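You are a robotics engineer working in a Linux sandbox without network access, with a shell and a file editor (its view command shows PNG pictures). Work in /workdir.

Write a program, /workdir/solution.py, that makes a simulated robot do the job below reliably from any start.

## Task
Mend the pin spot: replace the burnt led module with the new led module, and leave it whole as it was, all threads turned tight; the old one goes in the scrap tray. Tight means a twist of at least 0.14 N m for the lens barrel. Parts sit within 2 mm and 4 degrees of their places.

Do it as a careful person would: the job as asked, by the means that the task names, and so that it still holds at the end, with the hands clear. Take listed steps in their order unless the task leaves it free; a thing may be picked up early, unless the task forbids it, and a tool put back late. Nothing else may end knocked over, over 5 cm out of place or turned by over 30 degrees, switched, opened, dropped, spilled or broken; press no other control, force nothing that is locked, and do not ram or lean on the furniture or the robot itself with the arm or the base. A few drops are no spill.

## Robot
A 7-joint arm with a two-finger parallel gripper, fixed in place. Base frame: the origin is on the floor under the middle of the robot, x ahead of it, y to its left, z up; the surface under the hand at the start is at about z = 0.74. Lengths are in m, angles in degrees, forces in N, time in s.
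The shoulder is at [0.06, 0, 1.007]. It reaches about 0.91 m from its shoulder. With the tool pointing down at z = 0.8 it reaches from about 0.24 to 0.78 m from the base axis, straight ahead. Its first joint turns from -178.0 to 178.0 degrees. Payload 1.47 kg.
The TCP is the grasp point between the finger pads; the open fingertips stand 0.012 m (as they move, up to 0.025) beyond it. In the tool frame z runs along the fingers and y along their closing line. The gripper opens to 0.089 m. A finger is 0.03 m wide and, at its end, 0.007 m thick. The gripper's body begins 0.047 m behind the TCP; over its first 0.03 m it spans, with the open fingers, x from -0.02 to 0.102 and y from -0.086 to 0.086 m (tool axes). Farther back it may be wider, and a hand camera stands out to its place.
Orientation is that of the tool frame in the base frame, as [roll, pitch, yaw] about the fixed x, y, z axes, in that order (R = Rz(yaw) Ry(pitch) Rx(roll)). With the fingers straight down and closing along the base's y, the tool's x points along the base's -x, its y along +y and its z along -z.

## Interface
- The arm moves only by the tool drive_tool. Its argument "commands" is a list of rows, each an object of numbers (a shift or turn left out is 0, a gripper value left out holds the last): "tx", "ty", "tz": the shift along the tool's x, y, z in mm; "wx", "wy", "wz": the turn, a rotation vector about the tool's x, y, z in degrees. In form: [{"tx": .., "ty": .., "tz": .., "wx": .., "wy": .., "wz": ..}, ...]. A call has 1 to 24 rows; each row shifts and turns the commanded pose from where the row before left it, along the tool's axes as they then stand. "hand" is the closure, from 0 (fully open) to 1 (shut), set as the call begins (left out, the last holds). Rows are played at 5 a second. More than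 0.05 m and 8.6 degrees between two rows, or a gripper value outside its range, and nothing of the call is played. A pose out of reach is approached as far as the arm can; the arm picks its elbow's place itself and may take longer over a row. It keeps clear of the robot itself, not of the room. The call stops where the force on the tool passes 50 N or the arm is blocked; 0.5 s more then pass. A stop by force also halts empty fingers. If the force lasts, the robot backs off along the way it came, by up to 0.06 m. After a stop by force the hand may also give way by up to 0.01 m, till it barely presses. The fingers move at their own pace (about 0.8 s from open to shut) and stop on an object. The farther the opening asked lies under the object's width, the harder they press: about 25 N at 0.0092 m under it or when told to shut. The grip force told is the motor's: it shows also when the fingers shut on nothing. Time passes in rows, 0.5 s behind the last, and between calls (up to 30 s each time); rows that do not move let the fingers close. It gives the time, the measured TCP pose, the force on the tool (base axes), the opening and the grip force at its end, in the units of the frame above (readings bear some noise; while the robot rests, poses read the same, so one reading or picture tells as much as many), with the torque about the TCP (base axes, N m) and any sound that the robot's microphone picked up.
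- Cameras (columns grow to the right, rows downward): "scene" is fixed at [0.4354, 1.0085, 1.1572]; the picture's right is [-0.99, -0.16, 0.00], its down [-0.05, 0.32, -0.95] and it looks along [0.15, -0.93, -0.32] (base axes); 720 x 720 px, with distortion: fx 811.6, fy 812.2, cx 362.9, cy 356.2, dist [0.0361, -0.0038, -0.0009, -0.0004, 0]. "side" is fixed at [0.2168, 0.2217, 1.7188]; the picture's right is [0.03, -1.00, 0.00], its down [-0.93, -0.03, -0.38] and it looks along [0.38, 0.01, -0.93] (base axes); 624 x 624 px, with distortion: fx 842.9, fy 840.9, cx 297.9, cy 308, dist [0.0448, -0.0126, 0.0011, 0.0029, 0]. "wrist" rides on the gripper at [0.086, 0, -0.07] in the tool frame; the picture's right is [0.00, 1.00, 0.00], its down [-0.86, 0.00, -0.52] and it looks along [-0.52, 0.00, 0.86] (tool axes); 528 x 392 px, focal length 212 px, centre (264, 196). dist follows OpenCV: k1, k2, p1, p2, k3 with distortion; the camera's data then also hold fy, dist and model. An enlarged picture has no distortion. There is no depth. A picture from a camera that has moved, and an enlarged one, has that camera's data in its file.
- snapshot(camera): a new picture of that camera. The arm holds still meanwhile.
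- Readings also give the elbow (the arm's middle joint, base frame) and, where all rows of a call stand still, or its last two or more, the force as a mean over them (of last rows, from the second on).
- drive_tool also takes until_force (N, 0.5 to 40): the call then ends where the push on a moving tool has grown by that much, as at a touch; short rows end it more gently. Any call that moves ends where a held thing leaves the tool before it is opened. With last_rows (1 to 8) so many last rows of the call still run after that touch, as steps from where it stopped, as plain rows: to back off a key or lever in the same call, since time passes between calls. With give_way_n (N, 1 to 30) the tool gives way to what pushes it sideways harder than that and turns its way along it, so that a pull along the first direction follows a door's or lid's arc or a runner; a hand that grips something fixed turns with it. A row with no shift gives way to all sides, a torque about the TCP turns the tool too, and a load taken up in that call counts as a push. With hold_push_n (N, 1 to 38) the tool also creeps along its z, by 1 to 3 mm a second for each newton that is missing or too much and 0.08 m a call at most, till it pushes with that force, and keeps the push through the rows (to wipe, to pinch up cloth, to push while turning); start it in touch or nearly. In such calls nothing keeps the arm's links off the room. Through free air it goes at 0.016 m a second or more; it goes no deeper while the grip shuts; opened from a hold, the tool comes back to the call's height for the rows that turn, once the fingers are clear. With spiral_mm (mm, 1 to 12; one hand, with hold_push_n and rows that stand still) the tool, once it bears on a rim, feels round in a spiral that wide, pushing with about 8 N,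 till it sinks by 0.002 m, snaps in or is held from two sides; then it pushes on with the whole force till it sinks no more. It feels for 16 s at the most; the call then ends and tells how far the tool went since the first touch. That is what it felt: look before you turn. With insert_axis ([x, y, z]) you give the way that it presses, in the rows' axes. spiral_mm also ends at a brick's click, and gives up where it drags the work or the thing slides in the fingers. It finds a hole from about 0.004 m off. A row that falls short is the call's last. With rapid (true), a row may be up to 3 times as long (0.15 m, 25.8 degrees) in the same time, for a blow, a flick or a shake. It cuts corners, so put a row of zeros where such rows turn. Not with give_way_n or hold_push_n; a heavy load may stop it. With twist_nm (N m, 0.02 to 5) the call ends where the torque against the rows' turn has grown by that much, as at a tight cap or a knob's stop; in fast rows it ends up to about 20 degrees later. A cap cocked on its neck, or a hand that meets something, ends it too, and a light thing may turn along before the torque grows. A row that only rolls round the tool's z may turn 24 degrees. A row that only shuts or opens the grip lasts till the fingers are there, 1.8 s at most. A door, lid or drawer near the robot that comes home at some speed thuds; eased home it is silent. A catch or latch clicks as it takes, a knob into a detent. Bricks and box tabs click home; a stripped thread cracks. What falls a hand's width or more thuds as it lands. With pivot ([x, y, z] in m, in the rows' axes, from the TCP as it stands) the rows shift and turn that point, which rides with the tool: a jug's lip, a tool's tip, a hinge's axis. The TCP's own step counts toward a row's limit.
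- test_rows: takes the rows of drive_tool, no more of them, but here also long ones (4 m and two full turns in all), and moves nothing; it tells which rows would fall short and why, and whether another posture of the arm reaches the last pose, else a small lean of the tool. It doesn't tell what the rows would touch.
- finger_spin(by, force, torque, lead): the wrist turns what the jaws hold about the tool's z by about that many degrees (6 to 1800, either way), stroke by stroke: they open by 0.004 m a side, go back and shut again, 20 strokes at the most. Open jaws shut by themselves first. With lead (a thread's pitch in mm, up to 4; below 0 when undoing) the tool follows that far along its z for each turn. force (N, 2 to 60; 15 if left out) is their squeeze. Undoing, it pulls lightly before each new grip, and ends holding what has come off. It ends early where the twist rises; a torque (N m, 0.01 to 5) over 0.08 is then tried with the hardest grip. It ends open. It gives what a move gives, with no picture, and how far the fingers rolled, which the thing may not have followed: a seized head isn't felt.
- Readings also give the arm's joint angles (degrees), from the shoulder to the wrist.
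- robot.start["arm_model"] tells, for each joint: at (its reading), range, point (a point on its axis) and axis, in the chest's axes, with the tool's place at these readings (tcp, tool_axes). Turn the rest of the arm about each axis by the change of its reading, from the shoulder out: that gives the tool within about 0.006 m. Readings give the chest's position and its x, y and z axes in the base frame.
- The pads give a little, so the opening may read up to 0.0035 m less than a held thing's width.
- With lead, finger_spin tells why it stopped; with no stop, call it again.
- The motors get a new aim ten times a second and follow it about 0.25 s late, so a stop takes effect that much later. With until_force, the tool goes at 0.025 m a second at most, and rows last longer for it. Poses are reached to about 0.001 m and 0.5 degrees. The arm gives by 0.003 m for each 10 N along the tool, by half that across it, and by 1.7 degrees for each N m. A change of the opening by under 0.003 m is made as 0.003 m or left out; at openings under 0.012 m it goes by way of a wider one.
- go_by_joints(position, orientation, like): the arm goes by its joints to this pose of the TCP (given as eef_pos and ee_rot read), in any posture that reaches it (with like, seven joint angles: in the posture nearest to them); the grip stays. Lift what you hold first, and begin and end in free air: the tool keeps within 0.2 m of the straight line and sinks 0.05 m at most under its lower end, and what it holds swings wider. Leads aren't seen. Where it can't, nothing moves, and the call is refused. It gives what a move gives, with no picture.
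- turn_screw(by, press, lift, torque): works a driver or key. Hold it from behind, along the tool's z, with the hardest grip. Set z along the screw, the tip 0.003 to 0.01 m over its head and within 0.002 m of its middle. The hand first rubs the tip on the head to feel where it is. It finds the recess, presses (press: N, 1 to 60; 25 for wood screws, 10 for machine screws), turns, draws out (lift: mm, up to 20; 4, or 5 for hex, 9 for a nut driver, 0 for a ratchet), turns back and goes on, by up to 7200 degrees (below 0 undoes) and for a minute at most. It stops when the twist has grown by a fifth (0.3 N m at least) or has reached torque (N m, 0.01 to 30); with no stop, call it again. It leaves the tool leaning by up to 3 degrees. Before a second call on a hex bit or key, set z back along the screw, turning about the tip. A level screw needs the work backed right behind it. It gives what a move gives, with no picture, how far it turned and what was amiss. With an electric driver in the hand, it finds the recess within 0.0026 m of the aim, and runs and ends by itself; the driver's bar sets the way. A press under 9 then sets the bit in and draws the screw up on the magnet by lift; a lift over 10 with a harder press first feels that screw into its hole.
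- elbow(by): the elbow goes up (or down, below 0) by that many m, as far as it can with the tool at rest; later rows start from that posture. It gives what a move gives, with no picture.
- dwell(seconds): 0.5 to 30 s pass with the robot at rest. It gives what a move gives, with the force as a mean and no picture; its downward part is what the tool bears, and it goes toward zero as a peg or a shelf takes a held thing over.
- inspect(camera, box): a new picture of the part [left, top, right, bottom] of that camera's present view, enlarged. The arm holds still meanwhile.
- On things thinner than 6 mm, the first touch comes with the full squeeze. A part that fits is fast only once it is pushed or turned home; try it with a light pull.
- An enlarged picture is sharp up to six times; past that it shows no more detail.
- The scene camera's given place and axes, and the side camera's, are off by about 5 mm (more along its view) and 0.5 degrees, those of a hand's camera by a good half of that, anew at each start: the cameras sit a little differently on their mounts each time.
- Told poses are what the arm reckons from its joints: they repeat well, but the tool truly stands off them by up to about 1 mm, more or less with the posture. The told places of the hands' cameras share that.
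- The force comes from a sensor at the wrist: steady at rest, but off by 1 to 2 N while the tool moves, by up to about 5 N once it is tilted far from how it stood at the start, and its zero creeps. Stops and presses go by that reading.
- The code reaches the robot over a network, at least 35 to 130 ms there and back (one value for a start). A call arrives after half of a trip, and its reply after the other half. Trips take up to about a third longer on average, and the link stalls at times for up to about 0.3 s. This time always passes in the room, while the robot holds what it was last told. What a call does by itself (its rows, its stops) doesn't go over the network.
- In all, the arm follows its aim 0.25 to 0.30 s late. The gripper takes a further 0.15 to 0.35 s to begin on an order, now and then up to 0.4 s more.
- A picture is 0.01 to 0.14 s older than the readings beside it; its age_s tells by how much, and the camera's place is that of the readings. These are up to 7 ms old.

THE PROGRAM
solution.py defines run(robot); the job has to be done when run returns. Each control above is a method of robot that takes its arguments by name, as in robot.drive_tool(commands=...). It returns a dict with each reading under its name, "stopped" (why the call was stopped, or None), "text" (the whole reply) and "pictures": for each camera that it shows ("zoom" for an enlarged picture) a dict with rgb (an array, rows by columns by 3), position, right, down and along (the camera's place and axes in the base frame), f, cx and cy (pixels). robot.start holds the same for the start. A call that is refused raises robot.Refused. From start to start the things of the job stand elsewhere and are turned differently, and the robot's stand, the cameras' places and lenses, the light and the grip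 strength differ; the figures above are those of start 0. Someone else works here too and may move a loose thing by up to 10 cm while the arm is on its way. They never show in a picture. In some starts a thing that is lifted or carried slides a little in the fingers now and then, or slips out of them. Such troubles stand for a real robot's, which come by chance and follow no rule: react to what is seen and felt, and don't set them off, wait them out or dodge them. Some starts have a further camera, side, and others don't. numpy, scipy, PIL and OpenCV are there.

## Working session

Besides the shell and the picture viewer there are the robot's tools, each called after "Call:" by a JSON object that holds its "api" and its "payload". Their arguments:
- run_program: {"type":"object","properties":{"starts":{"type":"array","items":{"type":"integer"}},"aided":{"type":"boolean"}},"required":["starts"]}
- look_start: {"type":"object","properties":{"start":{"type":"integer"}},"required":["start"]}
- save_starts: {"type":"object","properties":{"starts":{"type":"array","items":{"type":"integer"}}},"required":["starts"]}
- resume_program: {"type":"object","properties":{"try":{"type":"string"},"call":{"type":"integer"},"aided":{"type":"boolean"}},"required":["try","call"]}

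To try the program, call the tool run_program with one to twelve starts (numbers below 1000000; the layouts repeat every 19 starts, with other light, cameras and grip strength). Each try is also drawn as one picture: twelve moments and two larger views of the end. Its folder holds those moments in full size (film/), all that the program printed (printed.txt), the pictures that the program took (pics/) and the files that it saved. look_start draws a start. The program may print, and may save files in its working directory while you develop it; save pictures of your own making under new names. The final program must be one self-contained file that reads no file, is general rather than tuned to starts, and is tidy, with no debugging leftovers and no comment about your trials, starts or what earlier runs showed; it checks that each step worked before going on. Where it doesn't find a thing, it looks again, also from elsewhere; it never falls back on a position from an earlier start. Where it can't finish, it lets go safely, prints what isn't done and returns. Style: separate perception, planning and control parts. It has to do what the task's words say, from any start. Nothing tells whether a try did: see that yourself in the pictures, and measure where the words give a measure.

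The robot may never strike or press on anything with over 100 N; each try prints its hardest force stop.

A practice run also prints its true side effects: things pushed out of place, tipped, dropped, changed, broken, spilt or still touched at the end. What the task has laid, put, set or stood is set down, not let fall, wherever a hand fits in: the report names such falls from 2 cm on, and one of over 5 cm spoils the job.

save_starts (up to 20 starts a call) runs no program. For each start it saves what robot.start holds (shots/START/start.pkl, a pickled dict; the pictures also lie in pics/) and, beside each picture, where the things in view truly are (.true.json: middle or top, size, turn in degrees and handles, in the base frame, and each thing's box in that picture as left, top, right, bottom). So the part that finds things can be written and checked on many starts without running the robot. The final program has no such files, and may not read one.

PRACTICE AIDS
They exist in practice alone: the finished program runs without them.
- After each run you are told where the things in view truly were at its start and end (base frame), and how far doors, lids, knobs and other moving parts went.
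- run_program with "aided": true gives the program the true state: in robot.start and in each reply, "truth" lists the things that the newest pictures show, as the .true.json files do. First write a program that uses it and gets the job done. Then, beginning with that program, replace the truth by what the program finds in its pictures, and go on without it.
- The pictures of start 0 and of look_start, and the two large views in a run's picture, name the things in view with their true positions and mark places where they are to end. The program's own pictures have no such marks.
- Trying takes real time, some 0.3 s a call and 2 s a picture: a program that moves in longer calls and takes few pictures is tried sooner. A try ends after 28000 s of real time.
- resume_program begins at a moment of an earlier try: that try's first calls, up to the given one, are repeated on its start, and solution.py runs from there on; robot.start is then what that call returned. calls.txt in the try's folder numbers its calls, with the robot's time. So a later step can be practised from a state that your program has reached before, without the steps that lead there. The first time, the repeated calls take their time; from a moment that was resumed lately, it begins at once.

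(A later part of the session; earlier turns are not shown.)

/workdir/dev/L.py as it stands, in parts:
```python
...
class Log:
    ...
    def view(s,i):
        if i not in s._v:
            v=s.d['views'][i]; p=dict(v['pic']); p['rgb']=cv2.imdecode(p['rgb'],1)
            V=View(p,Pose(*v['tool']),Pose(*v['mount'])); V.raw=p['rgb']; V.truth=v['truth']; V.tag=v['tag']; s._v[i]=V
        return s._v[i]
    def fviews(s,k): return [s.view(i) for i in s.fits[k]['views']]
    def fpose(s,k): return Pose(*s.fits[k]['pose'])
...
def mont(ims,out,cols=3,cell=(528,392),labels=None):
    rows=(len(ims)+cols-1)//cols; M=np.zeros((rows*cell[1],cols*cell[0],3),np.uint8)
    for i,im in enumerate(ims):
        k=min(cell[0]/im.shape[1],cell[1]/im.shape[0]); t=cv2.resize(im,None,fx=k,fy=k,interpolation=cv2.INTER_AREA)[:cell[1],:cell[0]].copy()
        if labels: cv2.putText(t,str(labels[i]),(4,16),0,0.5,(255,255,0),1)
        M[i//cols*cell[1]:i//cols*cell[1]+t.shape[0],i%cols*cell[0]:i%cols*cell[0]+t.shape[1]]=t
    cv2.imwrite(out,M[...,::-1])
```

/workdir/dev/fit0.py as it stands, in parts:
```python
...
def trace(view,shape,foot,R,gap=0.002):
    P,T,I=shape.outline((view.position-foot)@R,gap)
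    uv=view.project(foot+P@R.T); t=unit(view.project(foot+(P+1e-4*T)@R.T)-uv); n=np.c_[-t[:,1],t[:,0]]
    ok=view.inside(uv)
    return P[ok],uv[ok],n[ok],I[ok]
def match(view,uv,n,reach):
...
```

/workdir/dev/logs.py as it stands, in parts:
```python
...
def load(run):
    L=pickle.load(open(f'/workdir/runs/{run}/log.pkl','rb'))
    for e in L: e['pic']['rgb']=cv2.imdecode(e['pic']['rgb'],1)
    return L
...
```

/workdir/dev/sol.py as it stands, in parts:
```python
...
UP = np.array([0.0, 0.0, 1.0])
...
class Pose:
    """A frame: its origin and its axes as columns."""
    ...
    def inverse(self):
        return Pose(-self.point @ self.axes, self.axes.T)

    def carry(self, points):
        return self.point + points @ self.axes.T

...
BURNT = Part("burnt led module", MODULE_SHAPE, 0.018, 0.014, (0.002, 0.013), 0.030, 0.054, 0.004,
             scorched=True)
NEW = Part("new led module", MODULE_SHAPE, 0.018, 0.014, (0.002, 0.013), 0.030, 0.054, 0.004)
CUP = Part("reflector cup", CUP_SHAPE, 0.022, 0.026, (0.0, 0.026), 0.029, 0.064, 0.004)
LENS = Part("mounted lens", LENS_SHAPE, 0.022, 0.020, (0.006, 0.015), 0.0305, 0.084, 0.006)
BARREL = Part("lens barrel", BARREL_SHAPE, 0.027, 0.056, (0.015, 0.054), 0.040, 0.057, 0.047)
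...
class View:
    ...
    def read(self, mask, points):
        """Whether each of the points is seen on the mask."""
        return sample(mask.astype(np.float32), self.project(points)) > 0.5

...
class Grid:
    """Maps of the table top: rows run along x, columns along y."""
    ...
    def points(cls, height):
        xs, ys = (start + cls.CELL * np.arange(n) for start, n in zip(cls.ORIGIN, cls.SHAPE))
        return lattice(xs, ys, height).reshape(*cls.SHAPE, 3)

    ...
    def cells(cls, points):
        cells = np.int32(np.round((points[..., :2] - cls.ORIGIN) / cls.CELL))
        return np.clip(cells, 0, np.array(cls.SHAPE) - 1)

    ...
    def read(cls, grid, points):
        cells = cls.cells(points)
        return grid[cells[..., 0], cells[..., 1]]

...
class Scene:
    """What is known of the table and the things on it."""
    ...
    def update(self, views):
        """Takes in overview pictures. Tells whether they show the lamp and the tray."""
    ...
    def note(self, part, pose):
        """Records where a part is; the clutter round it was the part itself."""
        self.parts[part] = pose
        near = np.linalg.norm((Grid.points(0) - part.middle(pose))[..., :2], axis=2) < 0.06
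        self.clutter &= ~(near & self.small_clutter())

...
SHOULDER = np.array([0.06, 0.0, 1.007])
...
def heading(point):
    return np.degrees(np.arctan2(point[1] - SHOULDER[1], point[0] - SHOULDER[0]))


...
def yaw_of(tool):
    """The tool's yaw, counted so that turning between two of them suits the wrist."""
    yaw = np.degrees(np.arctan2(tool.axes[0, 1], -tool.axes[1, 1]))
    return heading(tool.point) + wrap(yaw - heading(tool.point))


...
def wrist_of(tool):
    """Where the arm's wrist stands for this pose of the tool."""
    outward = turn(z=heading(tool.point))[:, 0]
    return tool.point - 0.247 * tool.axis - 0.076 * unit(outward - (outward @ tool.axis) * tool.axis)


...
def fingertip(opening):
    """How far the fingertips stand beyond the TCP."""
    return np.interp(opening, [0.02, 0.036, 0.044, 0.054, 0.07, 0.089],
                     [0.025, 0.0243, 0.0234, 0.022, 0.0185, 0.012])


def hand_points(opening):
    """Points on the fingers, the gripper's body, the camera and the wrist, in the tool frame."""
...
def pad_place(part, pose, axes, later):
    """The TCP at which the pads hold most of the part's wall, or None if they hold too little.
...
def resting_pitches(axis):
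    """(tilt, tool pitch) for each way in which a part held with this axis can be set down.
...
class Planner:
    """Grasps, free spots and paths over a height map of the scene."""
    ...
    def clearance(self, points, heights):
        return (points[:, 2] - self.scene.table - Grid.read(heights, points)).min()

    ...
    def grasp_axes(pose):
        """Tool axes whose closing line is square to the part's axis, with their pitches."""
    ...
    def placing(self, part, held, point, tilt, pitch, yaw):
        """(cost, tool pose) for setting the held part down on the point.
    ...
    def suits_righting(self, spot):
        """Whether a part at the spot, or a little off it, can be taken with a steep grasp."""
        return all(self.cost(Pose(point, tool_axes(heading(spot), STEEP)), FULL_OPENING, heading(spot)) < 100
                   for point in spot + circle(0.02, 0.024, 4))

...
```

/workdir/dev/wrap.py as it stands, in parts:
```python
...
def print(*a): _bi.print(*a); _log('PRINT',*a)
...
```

```bash
cd /workdir/runs; for s in 25 28 29 30 32; do echo "== $s"; grep -n "PRINT\|INJECT" 019_start$s/trace.txt | cut -c1-200; done; echo; grep -n "reach" 019_start29/trace.txt | cut -c1-330 | head -8
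```

```text
== 25
85:INJECT drop lens barrel row 1 of 3
91:PRINT Trying again: the part slipped out of the fingers.
137:INJECT drop reflector cup row 2 of 11
143:PRINT Trying again: the part slipped out of the fingers.
272:INJECT drop mounted lens row 9 of 13
279:PRINT Trying again: the part slipped out of the fingers.
321:PRINT Trying again: there is no room to grasp the mounted lens.
329:PRINT Trying again: there is no room to grasp the mounted lens.
337:PRINT Trying again: there is no room to grasp the mounted lens.
345:PRINT Trying again: there is no room to grasp the mounted lens.
353:PRINT Trying again: there is no room to grasp the mounted lens.
361:PRINT Trying again: there is no room to grasp the mounted lens.
369:PRINT Trying again: there is no room to grasp the mounted lens.
377:PRINT Stopped: could not move the mounted lens (there is no room to grasp the mounted lens). Not done: fit the new led module, the cup, the lens and the barrel; screw the lens barrel tight; see th
== 28
122:INJECT drop mounted lens row 1 of 3
128:PRINT Trying again: the part slipped out of the fingers.
225:INJECT drop reflector cup row 1 of 8
231:PRINT Trying again: the part slipped out of the fingers.
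251:INJECT drop reflector cup row 1 of 3
257:PRINT Trying again: the part slipped out of the fingers.
317:PRINT Trying again: there is no room to set the reflector cup down.
326:PRINT Trying again: there is no room to set the reflector cup down.
335:PRINT Trying again: there is no room to set the reflector cup down.
343:PRINT Trying again: there is no room to set the reflector cup down.
352:PRINT Trying again: there is no room to set the reflector cup down.
362:PRINT Trying again: there is no room to set the reflector cup down.
371:PRINT Stopped: could not move the reflector cup (there is no room to set the reflector cup down). Not done: fit the new led module, the cup, the lens and the barrel; screw the lens barrel tight; s
== 29
190:INJECT drop new led module row 1 of 3
196:PRINT Trying again: the part slipped out of the fingers.
218:INJECT drop reflector cup row 10 of 15
224:PRINT Trying again: the part slipped out of the fingers.
295:INJECT drop mounted lens row 7 of 14
301:PRINT Trying again: the part slipped out of the fingers.
348:PRINT Trying again: the arm was stopped on its way.
394:PRINT Trying again: the arm was stopped on its way.
434:PRINT Trying again: the arm was stopped on its way.
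480:PRINT Trying again: the arm was stopped on its way.
520:PRINT Trying again: the arm was stopped on its way.
566:PRINT Trying again: the arm was stopped on its way.
615:PRINT Trying again: the arm was stopped on its way.
661:PRINT Stopped: could not move the mounted lens (the arm was stopped on its way). Not done: fit the new led module, the cup, the lens and the barrel; screw the lens barrel tight; see that the burnt
== 30
153:INJECT drop burnt led module row 1 of 14
160:PRINT Trying again: the part slipped out of the fingers.
171:PRINT Trying again: there is no room to grasp the burnt led module.
182:PRINT Trying again: there is no room to grasp the burnt led module.
193:PRINT Trying again: there is no room to grasp the burnt led module.
205:PRINT Trying again: there is no room to grasp the burnt led module.
216:PRINT Trying again: there is no room to grasp the burnt led module.
227:PRINT Trying again: there is no room to grasp the burnt led module.
239:PRINT Trying again: there is no room to grasp the burnt led module.
250:PRINT Stopped: could not move the burnt led module (there is no room to grasp the burnt led module). Not done: put the burnt led module in the scrap tray; fit the new led module, the cup, the lens
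== 32
95:PRINT Trying again: the part slipped out of the fingers.
141:INJECT drop mounted lens row 1 of 3
147:PRINT Trying again: the part slipped out of the fingers.
193:INJECT drop burnt led module row 6 of 12
199:PRINT Trying again: the part slipped out of the fingers.
294:INJECT drop mounted lens row 11 of 15
300:PRINT Trying again: the part slipped out of the fingers.
371:PRINT Trying again: the arm was stopped on its way.
376:PRINT Trying again: the arm was stopped on its way.
381:PRINT Trying again: the arm was stopped on its way.
386:PRINT Trying again: the arm was stopped on its way.
391:PRINT Trying again: the arm was stopped on its way.
396:PRINT Stopped: could not move the mounted lens (the arm was stopped on its way). Not done: fit the new led module, the cup, the lens and the barrel; screw the lens barrel tight; see that the burnt
407:PRINT The hand could not be taken clear: the arm was stopped on its way.

347:302 follow_route<travel<look_at 24 {'hand': 0.0} 569.2 [0.7314, -0.1831, 0.9564] [179.7, 0.0, 84.9] F [0.2, 0.5, 0.0] Tz 0.01 w 0.0888 0.0  ['out of reach, approached as far as the arm can: row 5 (row 5: the arm is stretched; short by 0.01 m and 5.0 degrees)'] J [-11.0, 62.7, -20.5, 23.2, 18.3, 95.0, -103.9]
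350:304 recover<put_together 6 {'until_force': 8} 571.1 [0.7294, -0.1826, 0.9615] [179.8, 0.0, 84.9] F [0.2, 0.4, 0.1] Tz 0.0 w 0.0888 0.1  ['out of reach, approached as far as the arm can: row 2 (row 2: the arm is stretched; short by 0.005 m and 0.0 degrees)'] J [-10.7, 61.7, -20.8, 24.2, 18.3, 95.2, -104.1]
393:360 follow_route<travel<look_at 24 {'hand': 0.0} 710.2 [0.732, -0.1805, 0.9557] [179.7, 0.1, 87.9] F [0.0, 0.3, 0.5] Tz 0.0 w 0.0888 0.1  ['out of reach, approached as far as the arm can: row 4 (row 4: the arm is stretched; short by 0.007 m and 2.0 degrees)'] J [-8.4, 64.2, -34.3, 22.5, 30.8, 96.4, -108.9]
396:362 recover<put_together 6 {'until_force': 8} 712.1 [0.7302, -0.1798, 0.961] [179.7, 0.1, 87.9] F [0.1, 0.5, 0.0] Tz 0.01 w 0.0888 0.1  ['out of reach, approached as far as the arm can: row 2 (row 2: the arm is stretched; short by 0.005 m and 0.0 degrees)'] J [-9.2, 64.4, -33.2, 20.7, 29.9, 97.6, -108.4]
433:411 follow_route<travel<look_at 24 {'hand': 0.0} 831.3 [0.731, -0.1798, 0.9611] [179.6, 0.1, 84.6] F [0.1, 0.9, 0.1] Tz 0.0 w 0.0888 0.0  ['out of reach, approached as far as the arm can: row 4 (row 4: the arm is stretched; short by 0.014 m and 5.0 degrees)'] J [-10.2, 63.7, -26.0, 21.0, 23.4, 96.7, -104.0]
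436:413 recover<put_together 6 {'until_force': 8} 833.2 [0.7296, -0.1791, 0.9657] [179.5, 0.1, 84.6] F [0.1, 0.8, 0.1] Tz 0.0 w 0.0888 0.1  ['out of reach, approached as far as the arm can: row 2 (row 2: the arm is stretched; short by 0.006 m and 0.0 degrees)'] J [-10.0, 60.1, -20.7, 26.7, 17.9, 94.2, -103.7]
479:469 follow_route<travel<look_at 24 {'hand': 0.0} 969.7 [0.7288, -0.1824, 0.9586] [-180.0, -0.1, 84.8] F [-0.1, 0.7, 0.3] Tz 0.01 w 0.0888 0.0  ['out of reach, approached as far as the arm can: row 5 (row 5: the arm is stretched; short by 0.013 m and 5.0 degrees)'] J [-10.8, 62.5, -21.7, 23.3, 19.3, 95.7, -104.0]
482:471 recover<put_together 6 {'until_force': 8} 972.0 [0.7272, -0.1815, 0.9676] [179.8, 0.0, 84.9] F [-0.3, 0.8, 0.2] Tz 0.0 w 0.0888 0.1  ['out of reach, approached as far as the arm can: row 3 (row 3: the arm is stretched; short by 0.006 m and 0.0 degrees)'] J [-10.8, 61.8, -21.4, 23.1, 19.0, 96.4, -104.0]
```

```bash
cd /workdir/dev; sed -n '312,322p' ../runs/019_start25/trace.txt | cut -c1-220; echo; sed -n '160,172p' ../runs/019_start30/trace.txt | cut -c1-200; echo; sed -n '300,318p' ../runs/019_start28/trace.txt | cut -c1-200 | grep -v follow_route
cat > _h.py <<'E'
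from L import *
import re
def scene_at(run,line):
    l=Log(run); T=open(f'/workdir/runs/{run}/trace.txt').read().split('\n')[:line]
    m=[x for x in T if x.strip().startswith('MAP')][-1]; k=int(m.split()[1])
    views=[l.view(i) for i in l.d['maps'][k]['views']]
    sc=Scene(0.74); sc.update([l.view(0),l.view(1)])
    t=views[-1].truth; sc.parts={}
    for p in (BURNT,NEW,CUP,LENS,BARREL):
        if p.name.split()[0] in m.split('parts')[1].split('strays')[0]:
            c=np.array(t[p.name]['centre']); sc.parts[p]=Pose(c-UP*p.height/2)
    sc.update(views)
    fk=int([x for x in T if x.strip().startswith('FIT')][-1].split()[1])
    return l,sc,views,fk
def show(sc,pl,box=(0.3,0.9,-0.3,0.5),z=2):
    im=np.zeros(Grid.SHAPE+(3,),np.uint8); im[...,2]=120; im[sc.unseen]=40; im[pl.close>0]=(0,160,0); im[sc.clutter]=(255,255,255)
    a=Grid.cells(np.array([box[0],box[2]])); b=Grid.cells(np.array([box[1],box[3]]))
    return cv2.resize(im[a[0]:b[0],a[1]:b[1]][::-1,::-1],None,fx=z,fy=z,interpolation=0)
if __name__=='__main__':
    ims=[]
    for run,line,part in (('019_start25',321,LENS),('019_start30',171,BURNT),('019_start28',326,None)):
        l,sc,views,fk=scene_at(run,line)
        if part: sc.note(part,l.fpose(fk))
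        ims+=[show(sc,Planner(sc,without=part)),views[1].raw,l.fviews(fk)[0].raw]
    mont(ims,'/workdir/v/h.png',cols=3)
E
python _h.py
```

```text
275 follow_route<travel<survey 8 {'hand': 0.0} 514.6 [0.6403, -0.0005, 1.0795] [-180.0, 0.0, 159.9] F [-0.3, 0.9, -0.3] Tz -0.03 w 0.0887 0.1   J [4.9, 22.4, -6.9, 69.2, 2.6, 88.4, -161.5]
   MAP 11 lamp [0.6397 0.2498 0.74  ] tray [ 0.635 -0.015  0.74 ] parts ['lens', 'burnt', 'new', 'reflector'] strays [[0.697, 0.787], [0.757, 0.152], [0.774, 0.016]]
277 follow_route<travel<look_at 10 {'hand': 0.0} 518.5 [0.6394, 0.2507, 0.9442] [-179.8, -0.1, 173.4] F [-0.1, 0.9, 0.0] Tz -0.02 w 0.0887 0.2   J [21.1, 33.8, 3.4, 74.0, -2.0, 72.5, -148.9]
279 follow_route<travel<look_at 24 {'hand': 0.0} 524.2 [0.6402, 0.2502, 0.9442] [-179.7, -0.1, 62.6] F [-0.2, 0.8, 0.2] Tz -0.01 w 0.0887 0.0   J [33.5, 34.5, -14.9, 73.8, 9.0, 72.9, -44.2]
280 follow_route<travel<look_at 3 {'hand': 0.0} 525.5 [0.6401, 0.2502, 0.9446] [-179.7, -0.2, 53.3] F [-0.1, 0.9, -0.1] Tz -0.03 w 0.0887 0.0   J [34.4, 34.5, -16.2, 74.0, 9.9, 72.8, -35.4]
   FIT 35 examine<search<locate LENS_SHAPE q 0.53 [0.6393 0.2504 0.8357] tilt 178.8 off [-0.4  0.6 11.7] rel [ -0.7  -0.2 108.9]
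282 follow_route<travel<look_at 23 {'hand': 0.0} 533.0 [0.7366, 0.1468, 0.8604] [-179.8, -0.2, 162.2] F [-0.2, 0.8, -0.1] Tz -0.03 w 0.0887 0.0   J [11.3, 53.9, 2.0, 53.8, -1.8, 72.6, -149.2]
284 follow_route<travel<look_at 9 {'hand': 0.0} 535.7 [0.7367, 0.1465, 0.8606] [179.9, 0.2, 121.9] F [-0.3, 0.8, 0.1] Tz -0.02 w 0.0887 0.1   J [15.7, 53.4, -6.7, 54.9, 5.6, 71.8, -112.0]
   FIT 36 examine<search<locate LENS_SHAPE q 0.86 [0.7606 0.1483 0.7406] tilt 3.2 off [ 3.8 -3.8  0.6] rel [-10.7  21.  120.1]
PRINT Trying again: there is no room to grasp the mounted lens.
286 recover<put_together 1 {'hand': 0.0} 538.8 [0.7366, 0.1467, 0.8605] [179.9, 0.1, 122.0] F [-0.3, 0.9, 0.1] Tz -0.02 w 0.0887 0.1   J [15.7, 53.4, -6.7, 54.9, 5.6, 71.8, -112.0]

PRINT Trying again: the part slipped out of the fingers.
132 recover<scrap_burnt_module 8  215.9 [0.6104, 0.0893, 0.8202] [-179.7, 0.1, 133.7] F [-0.3, 0.2, -0.2] Tz 0.0 w 0.0416 0.0   J [2.9, 27.1, 7.1, 106.2, -4.7, 47.2, -121.2]
133 recover<scrap_burnt_module 1 {'hand': 0.2} 217.4 [0.6104, 0.0893, 0.8202] [-179.7, 0.1, 133.7] F [-0.2, 0.2, -0.1] Tz 0.0 w 0.0715 0.2   J [2.9, 27.1, 7.1, 106.2, -4.7, 47.2, -121.2]
134 recover<scrap_burnt_module 6 {'until_force': 8} 219.2 [0.611, 0.0897, 0.8508] [-179.8, 0.1, 133.7] F [-0.3, 0.1, -0.2] Tz 0.0 w 0.0715 0.1   J [2.6, 24.3, 7.6, 104.8, -4.3, 51.2, -121.5]
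135 follow_route<travel<survey 15 {'hand': 0.0} 222.8 [0.4499, 0.0006, 1.1103] [179.8, 0.0, 160.0] F [-0.4, 0.4, 0.0] Tz 0.0 w 0.0884 0.1   J [-3.9, -16.6, 3.1, 110.4, 1.1, 86.1, -160.9]
137 follow_route<travel<survey 10 {'hand': 0.0} 225.6 [0.5697, 0.2411, 1.0895] [-179.8, 0.1, 175.4] F [-0.2, 0.1, 0.1] Tz 0.0 w 0.0884 0.1   J [12.1, 19.3, 17.6, 72.8, -6.0, 88.7, -146.5]
   MAP 5 lamp [0.5897 0.2    0.7398] tray [ 0.61   -0.095   0.7398] parts ['new', 'lens', 'mounted', 'reflector'] strays [[0.63, -0.02], [0.689, -0.413], [0.313, -0.512], [0.163, -0.313]]
139 follow_route<travel<look_at 10 {'hand': 0.0} 229.4 [0.6303, -0.0199, 0.8589] [-180.0, 0.1, 148.2] F [-0.3, 0.1, -0.1] Tz 0.0 w 0.0884 0.0   J [-6.7, 25.6, 5.4, 101.3, -2.9, 53.2, -148.3]
141 follow_route<travel<look_at 24 {'hand': 0.0} 234.9 [0.6304, -0.0194, 0.8594] [180.0, -0.1, 37.2] F [-0.2, 0.0, -0.3] Tz 0.01 w 0.0884 0.0   J [9.9, 26.1, -13.6, 101.2, 7.5, 53.5, -44.0]
142 follow_route<travel<look_at 3 {'hand': 0.0} 236.1 [0.6305, -0.0191, 0.8596] [180.0, -0.1, 28.2] F [-0.2, 0.1, -0.1] Tz 0.0 w 0.0884 0.0   J [11.1, 26.2, -15.0, 101.2, 8.2, 53.5, -35.6]
   FIT 17 examine<search<locate MODULE_SHAPE q 0.80 [ 0.6234 -0.0173  0.7579] tilt 90.3 off [-6.7  2.3 18.1] rel [ -5.6  -4.9 101.7]
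PRINT Trying again: there is no room to grasp the burnt led module.
145 recover<scrap_burnt_module 1 {'hand': 0.0} 239.3 [0.6305, -0.0192, 0.8597] [180.0, -0.2, 28.3] F [-0.2, 0.1, -0.1] Tz 0.0 w 0.0884 0.1   J [11.0, 26.2, -14.9, 101.2, 8.2, 53.5, -35.6]

   FIT 34 examine<search<locate CUP_SHAPE q 0.27 [0.1361 0.5365 0.7585] tilt 71.0 off [-29.7  35.9  18.7] rel [ 44.  -16.7  99.4]
   FIT 35 examine<search<locate CUP_SHAPE q 0.92 [0.6574 0.1851 0.7703] tilt 161.4 off [-31.2  50.2  30.5] rel [-47.8  36.7  89.2]
284 pick<put_together 11 {'until_force': 5} 558.4 [0.6529, 0.1855, 0.7677] [171.5, 3.5, 165.5] F [-0.4, -0.4, 0.1] Tz 0.0 w 0.0601 0.0   J [12.5, 39.1, 4.1, 98.2, 5.2, 35.6, -154.3]
285 pick<put_together 1 {'hand': 0.73} 559.9 [0.6538, 0.1871, 0.771] [171.2, 3.6, 165.6] F [-0.3, 1.3, 3.9] Tz 0.01 w 0.0425 21.9   J [12.3, 38.9, 4.4, 98.2, 5.4, 35.6, -154.5]
      TRUE reflector cup [0.655, 0.189, 0.759] foot 0.737 yaw -90.0 tilt 161
286 pick<put_together 4 {'until_force': 6} 561.4 [0.6528, 0.1859, 0.7808] [171.5, 3.5, 165.5] F [-0.3, -0.4, -0.4] Tz 0.0 w 0.0425 22.1   J [12.4, 37.7, 4.2, 98.2, 5.0, 37.0, -154.0]
      TRUE reflector cup [0.654, 0.188, 0.769] foot 0.747 yaw -90.0 tilt 161
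PRINT Trying again: there is no room to set the reflector cup down.
287 recover<put_together 6 {'until_force': 8} 565.2 [0.6537, 0.1863, 0.8102] [171.5, 3.5, 165.5] F [-0.3, -0.5, -0.4] Tz 0.0 w 0.0425 22.0   J [13.5, 34.7, 2.9, 97.6, 6.0, 40.5, -154.3]
```

View /workdir/v/h.png

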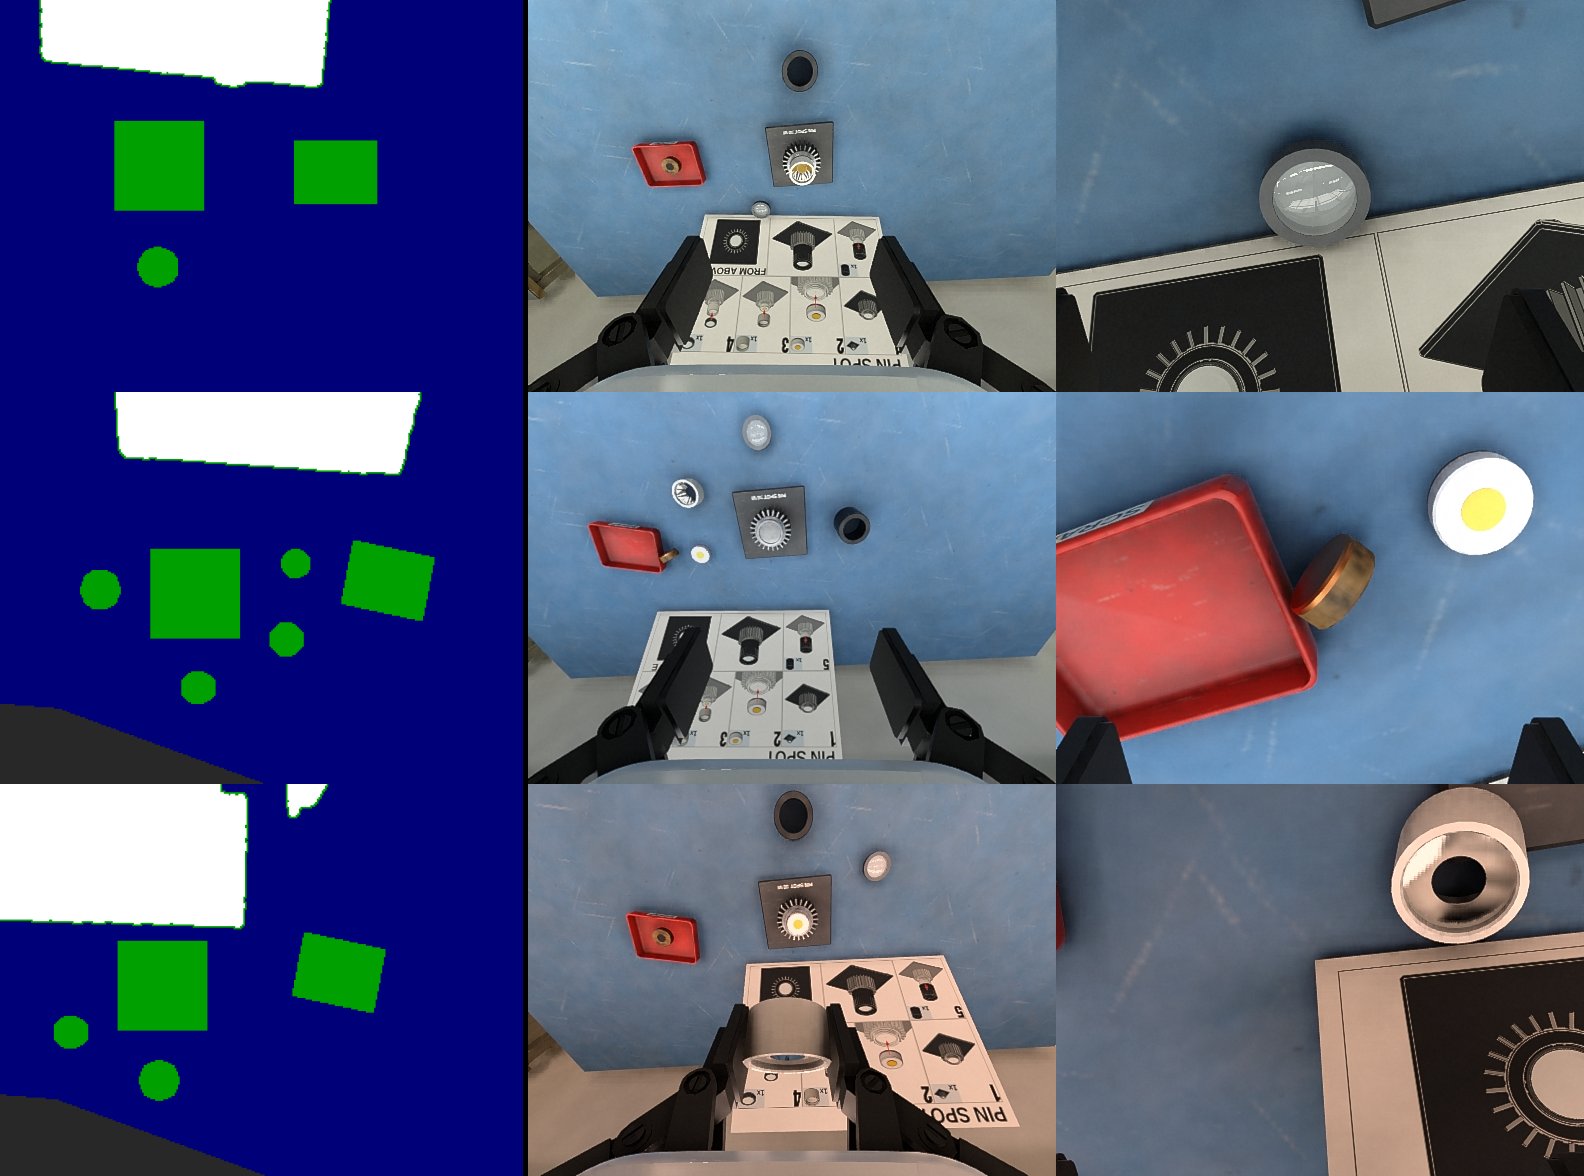

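```bash
cd /workdir/dev; cat > _i.py <<'E'
from _h import *
l,sc,views,fk=scene_at('019_start28',317)
pose=l.fpose(fk); tool=Pose([0.6538,0.1871,0.771],Rotation.from_euler('xyz',[171.2,3.6,165.6],degrees=True).as_matrix())
held=tool.inverse()@pose
print('held axis',held.axis,resting_pitches(held.axis))
pl=Planner(sc)
spots = Grid.points(0.74)[::6, ::6].reshape(-1, 3)
distance = np.linalg.norm((spots - SHOULDER)[:, :2], axis=1)
spots = spots[(Grid.read(pl.room, spots) > 0.075) & (distance > 0.33) & (distance < 0.64)]
ok=[s for s in spots if pl.suits_righting(s)]
print(len(spots),len(ok))
for tilt,pitch in resting_pitches(held.axis):
    print(tilt,pitch,[pl.placing(CUP,held,s,tilt,pitch,160)[0] for s in ok[::20]])
print(held.point, (Pose(held.point,held.axes).carry(CUP.shape.hull))[:,2].max(), fingertip(0.044), fingertip(0.056))
l,sc,views,fk=scene_at('019_start25',321); pose=l.fpose(fk); sc.note(LENS,pose); pl=Planner(sc,without=LENS)
print(pose.point,pose.axis)
for axes,pitch in pl.grasp_axes(pose):
    axis=pose.axis@axes
    if pitch==-20: continue
    for tilt,later in resting_pitches(axis)[:1]:
        point=(pose.carry(LENS.grip*UP) if -axis[2]>0.999 else pad_place(LENS,pose,axes,later-pitch))
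        if point is None: continue
        tool=Pose(point,axes); sp=yaw_of(tool)-heading(point)
        if abs(sp)>135: print(pitch,round(sp),'%.3f'%np.linalg.norm(wrist_of(tool)-SHOULDER),'%.3f'%pl.clearance(tool.carry(hand_points(0.051)),pl.close))
E
python _i.py
```

```text
held axis [ 0.3444 -0.0006  0.9388] [(180, np.float64(-20.147573367650097))]
733 240
180 -20.147573367650097 [inf, inf, inf, inf, inf, inf, inf, inf, inf, inf, inf, inf]
[-0.0039 -0.0011  0.0008] 0.032801195530962585 0.0234 0.0215625
[0.7606 0.1483 0.7406] [-0.0561  0.0035  0.9984]
0 -160 0.625 -0.053
20 -160 0.713 -0.108
0 -150 0.625 -0.076
20 -150 0.706 -0.128
0 -140 0.625 -0.096
20 -140 0.701 -0.153
0 140 0.625 -0.051
20 140 0.697 -0.075
0 150 0.625 -0.051
20 150 0.706 -0.076
0 160 0.625 -0.051
20 160 0.712 -0.084
```

```bash
cd /workdir/runs; sed -n '335,374p' 019_start32/trace.txt | grep -v "TRUE\|FIT" | sed -E 's/ F \[[^]]*\] Tz [^ ]* w [^ ]* [^ ]*//' | cut -c1-250; echo; for f in 019_start*/trace.txt 01[56]_start*/trace.txt; do python - $f <<'E'
import sys,re
T=[l for l in open(sys.argv[1]) if re.match(r'\d+ ',l)]
o=[]
for i,l in enumerate(T):
    if ' pick<' in l and "'hand'" in l:
        rot=eval(re.findall(r'\[[^]]*\]',l)[1]); J=eval(l[l.rindex('J [')+2:])
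        if abs(rot[1])>45:
            nxt=[x for x in T[i:] if 'release' in x][0]; o.append(([round(j) for j in J],[round(j) for j in eval(nxt[nxt.rindex('J [')+2:])]))
if o: print(sys.argv[1][:12],o)
E
done; python - <<'E'
import pickle
s=pickle.load(open('/workdir/shots/0/start.pkl','rb'))
m=s['arm_model']
for j in (m['joints'] if isinstance(m,dict) and 'joints' in m else m): print(j)
E
```

```text
280 follow_route<travel<look_at 1 {'hand': 0.0} 478.4 [0.5355, 0.2551, 0.8593] [-179.9, -0.2, 58.4]   J [50.2, 21.8, -24.3, 109.3, 11.6, 51.2, -38.2]
282 follow_route<travel<pick 4 {'hand': 0.33} 482.4 [0.5258, 0.248, 0.8168] [-179.9, 0.2, 38.3]   J [52.2, 24.7, -25.9, 113.6, 15.0, 45.1, -20.7]
283 follow_route<travel<pick 15 {'hand': 0.33} 486.1 [0.5261, 0.2472, 0.7894] [178.5, -62.1, 39.3]   J [-34.5, 69.6, 59.0, 145.4, 1.5, -60.7, -65.3]
284 pick<put_together 5 {'until_force': 5} 487.8 [0.5249, 0.2475, 0.7669] [178.7, -62.0, 39.7]   J [-33.9, 73.7, 56.2, 143.6, -2.0, -60.9, -66.6]
285 pick<put_together 1 {'hand': 0.73} 489.2 [0.5249, 0.2475, 0.7668] [178.8, -62.0, 39.7]   J [-33.9, 73.7, 56.2, 143.5, -2.0, -60.9, -66.6]
286 pick<put_together 4 {'until_force': 6} 490.7 [0.5252, 0.2476, 0.7784] [178.8, -62.0, 39.7]   J [-34.4, 71.6, 57.6, 144.6, -0.3, -60.4, -66.0]
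287 follow_route<travel<set_down 15  494.6 [0.5246, 0.2479, 0.8286] [179.9, 0.1, 38.4]   J [52.0, 22.9, -25.6, 113.7, 13.4, 46.2, -19.6]
288 follow_route<travel<set_down 7  496.6 [0.5324, 0.2808, 0.7842] [-179.9, 27.9, 40.6]   J [45.3, 53.8, -20.9, 68.9, 11.2, 87.5, -15.4]
290 follow_route<travel<set_down 3  498.4 [0.5328, 0.2811, 0.7827] [180.0, 28.5, 42.0]   J [45.3, 54.5, -20.6, 67.8, 10.4, 88.1, -16.2]
291 set_down<park<insert 9 {'until_force': 3} 500.4 [0.5326, 0.2818, 0.7749] [180.0, 28.5, 42.0] stopped in row 7: the force on the tool changed by as much as was aske  J [46.1, 55.5, -21.9, 67.9, 11.6, 87.5, -16.8]
292 release<set_down<park 1 {'hand': 0.38} 501.6 [0.5326, 0.2818, 0.7748] [180.0, 28.5, 42.0]   J [46.1, 55.5, -21.9, 67.9, 11.6, 87.5, -16.8]
293 release<set_down<park 5  503.3 [0.5325, 0.2813, 0.8199] [180.0, 28.5, 42.0]   J [46.0, 51.8, -22.2, 66.6, 10.4, 92.2, -16.7]
294 follow_route<travel<look_at 24 {'hand': 0.0} 508.8 [0.522, 0.2725, 0.8526] [179.8, 4.9, 155.4]   J [36.8, 18.6, -5.3, 113.8, -3.3, 44.9, -121.3]
295 follow_route<travel<look_at 6 {'hand': 0.0} 510.6 [0.5201, 0.2702, 0.86] [179.9, -0.1, -179.8]   J [30.2, 19.0, 0.2, 110.8, 0.1, 50.2, -149.9]
297 follow_route<travel<look_at 24 {'hand': 0.0} 516.2 [0.5198, 0.2698, 0.8598] [-180.0, -0.3, 60.1]   J [47.7, 19.8, -18.9, 111.2, 8.5, 50.1, -35.6]
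298 follow_route<travel<look_at 1 {'hand': 0.0} 517.1 [0.5197, 0.2698, 0.8598] [180.0, -0.3, 60.3]   J [47.7, 19.8, -18.8, 111.2, 8.4, 50.1, -35.8]
300 follow_route<travel<pick 5 {'hand': 0.33} 520.9 [0.5046, 0.2568, 0.8167] [-179.8, -0.2, 41.0]   J [49.6, 21.2, -20.6, 117.6, 11.2, 42.8, -18.9]
301 follow_route<travel<pick 15 {'hand': 0.33} 524.7 [0.505, 0.2571, 0.8136] [-179.8, -61.9, 40.6]   J [33.4, 14.4, -6.9, 141.9, 159.0, 39.7, -168.6]
302 pick<put_together 10 {'until_force': 5} 527.4 [0.5048, 0.2569, 0.7674] [-179.8, -61.9, 40.6]   J [33.2, 23.0, -7.2, 140.8, 160.9, 47.0, -170.9]
303 pick<put_together 1 {'hand': 0.73} 528.8 [0.5036, 0.2569, 0.7676] [-179.7, -61.9, 40.6]   J [33.3, 22.9, -7.2, 141.0, 160.9, 47.1, -170.9]
304 pick<put_together 4 {'until_force': 6} 530.3 [0.5034, 0.2567, 0.7788] [-179.8, -61.9, 40.6]   J [33.4, 20.7, -7.2, 141.4, 160.5, 45.4, -170.4]
305 follow_route<travel<set_down 15  534.1 [0.5038, 0.2572, 0.8288] [-180.0, 0.2, 40.8]   J [0.1, 62.2, 63.5, 75.2, 124.9, -75.0, -157.0]
306 follow_route<travel<set_down 7  535.5 [0.5054, 0.2574, 0.8043] [-180.0, 14.4, 40.3]  ['out of reach, approached as far as the arm can: row 4 (row 4: joint 6, 7 at its end (1 is at the shoulder); short by 0.004 m and 4.0 degrees)'] J [21.6, 78.3, 
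PRINT Trying again: the arm was stopped on its way.
307 recover<put_together 6 {'until_force': 8} 537.6 [0.5037, 0.2562, 0.8342] [179.9, 14.3, 40.3]   J [20.5, 74.5, 48.3, 34.7, 134.7, -95.9, -174.4]
308 follow_route<travel<survey 24  539.0 [0.4976, 0.224, 0.869] [-180.0, 12.4, 55.4]  ['out of reach, approached as far as the arm can: row 4 (row 4: joint 6, 7 at its end (1 is at the shoulder); short by 0.015 m and 5.0 degrees)'] J [3.8, 67.6, 68.1

019_start26/ [([-2, 29, -18, 133, 144, 49, -159], [8, 61, -31, 62, 16, 89, -26]), ([-14, 25, -8, 137, 142, 49, -164], [8, 50, -24, 80, 9, 80, -23])]
016_start17/ [([-4, 16, -4, 154, 144, 54, -172], [11, 37, -8, 98, -3, 72, -15]), ([6, 17, 6, 153, -144, 54, 171], [-12, 32, 7, 107, 8, 67, 20])]
at
range
point
axis
slides
tcp
tool_axesTraceback (most recent call last):
  File "<stdin>", line 8, in <module>
IndexError: list index out of range
```

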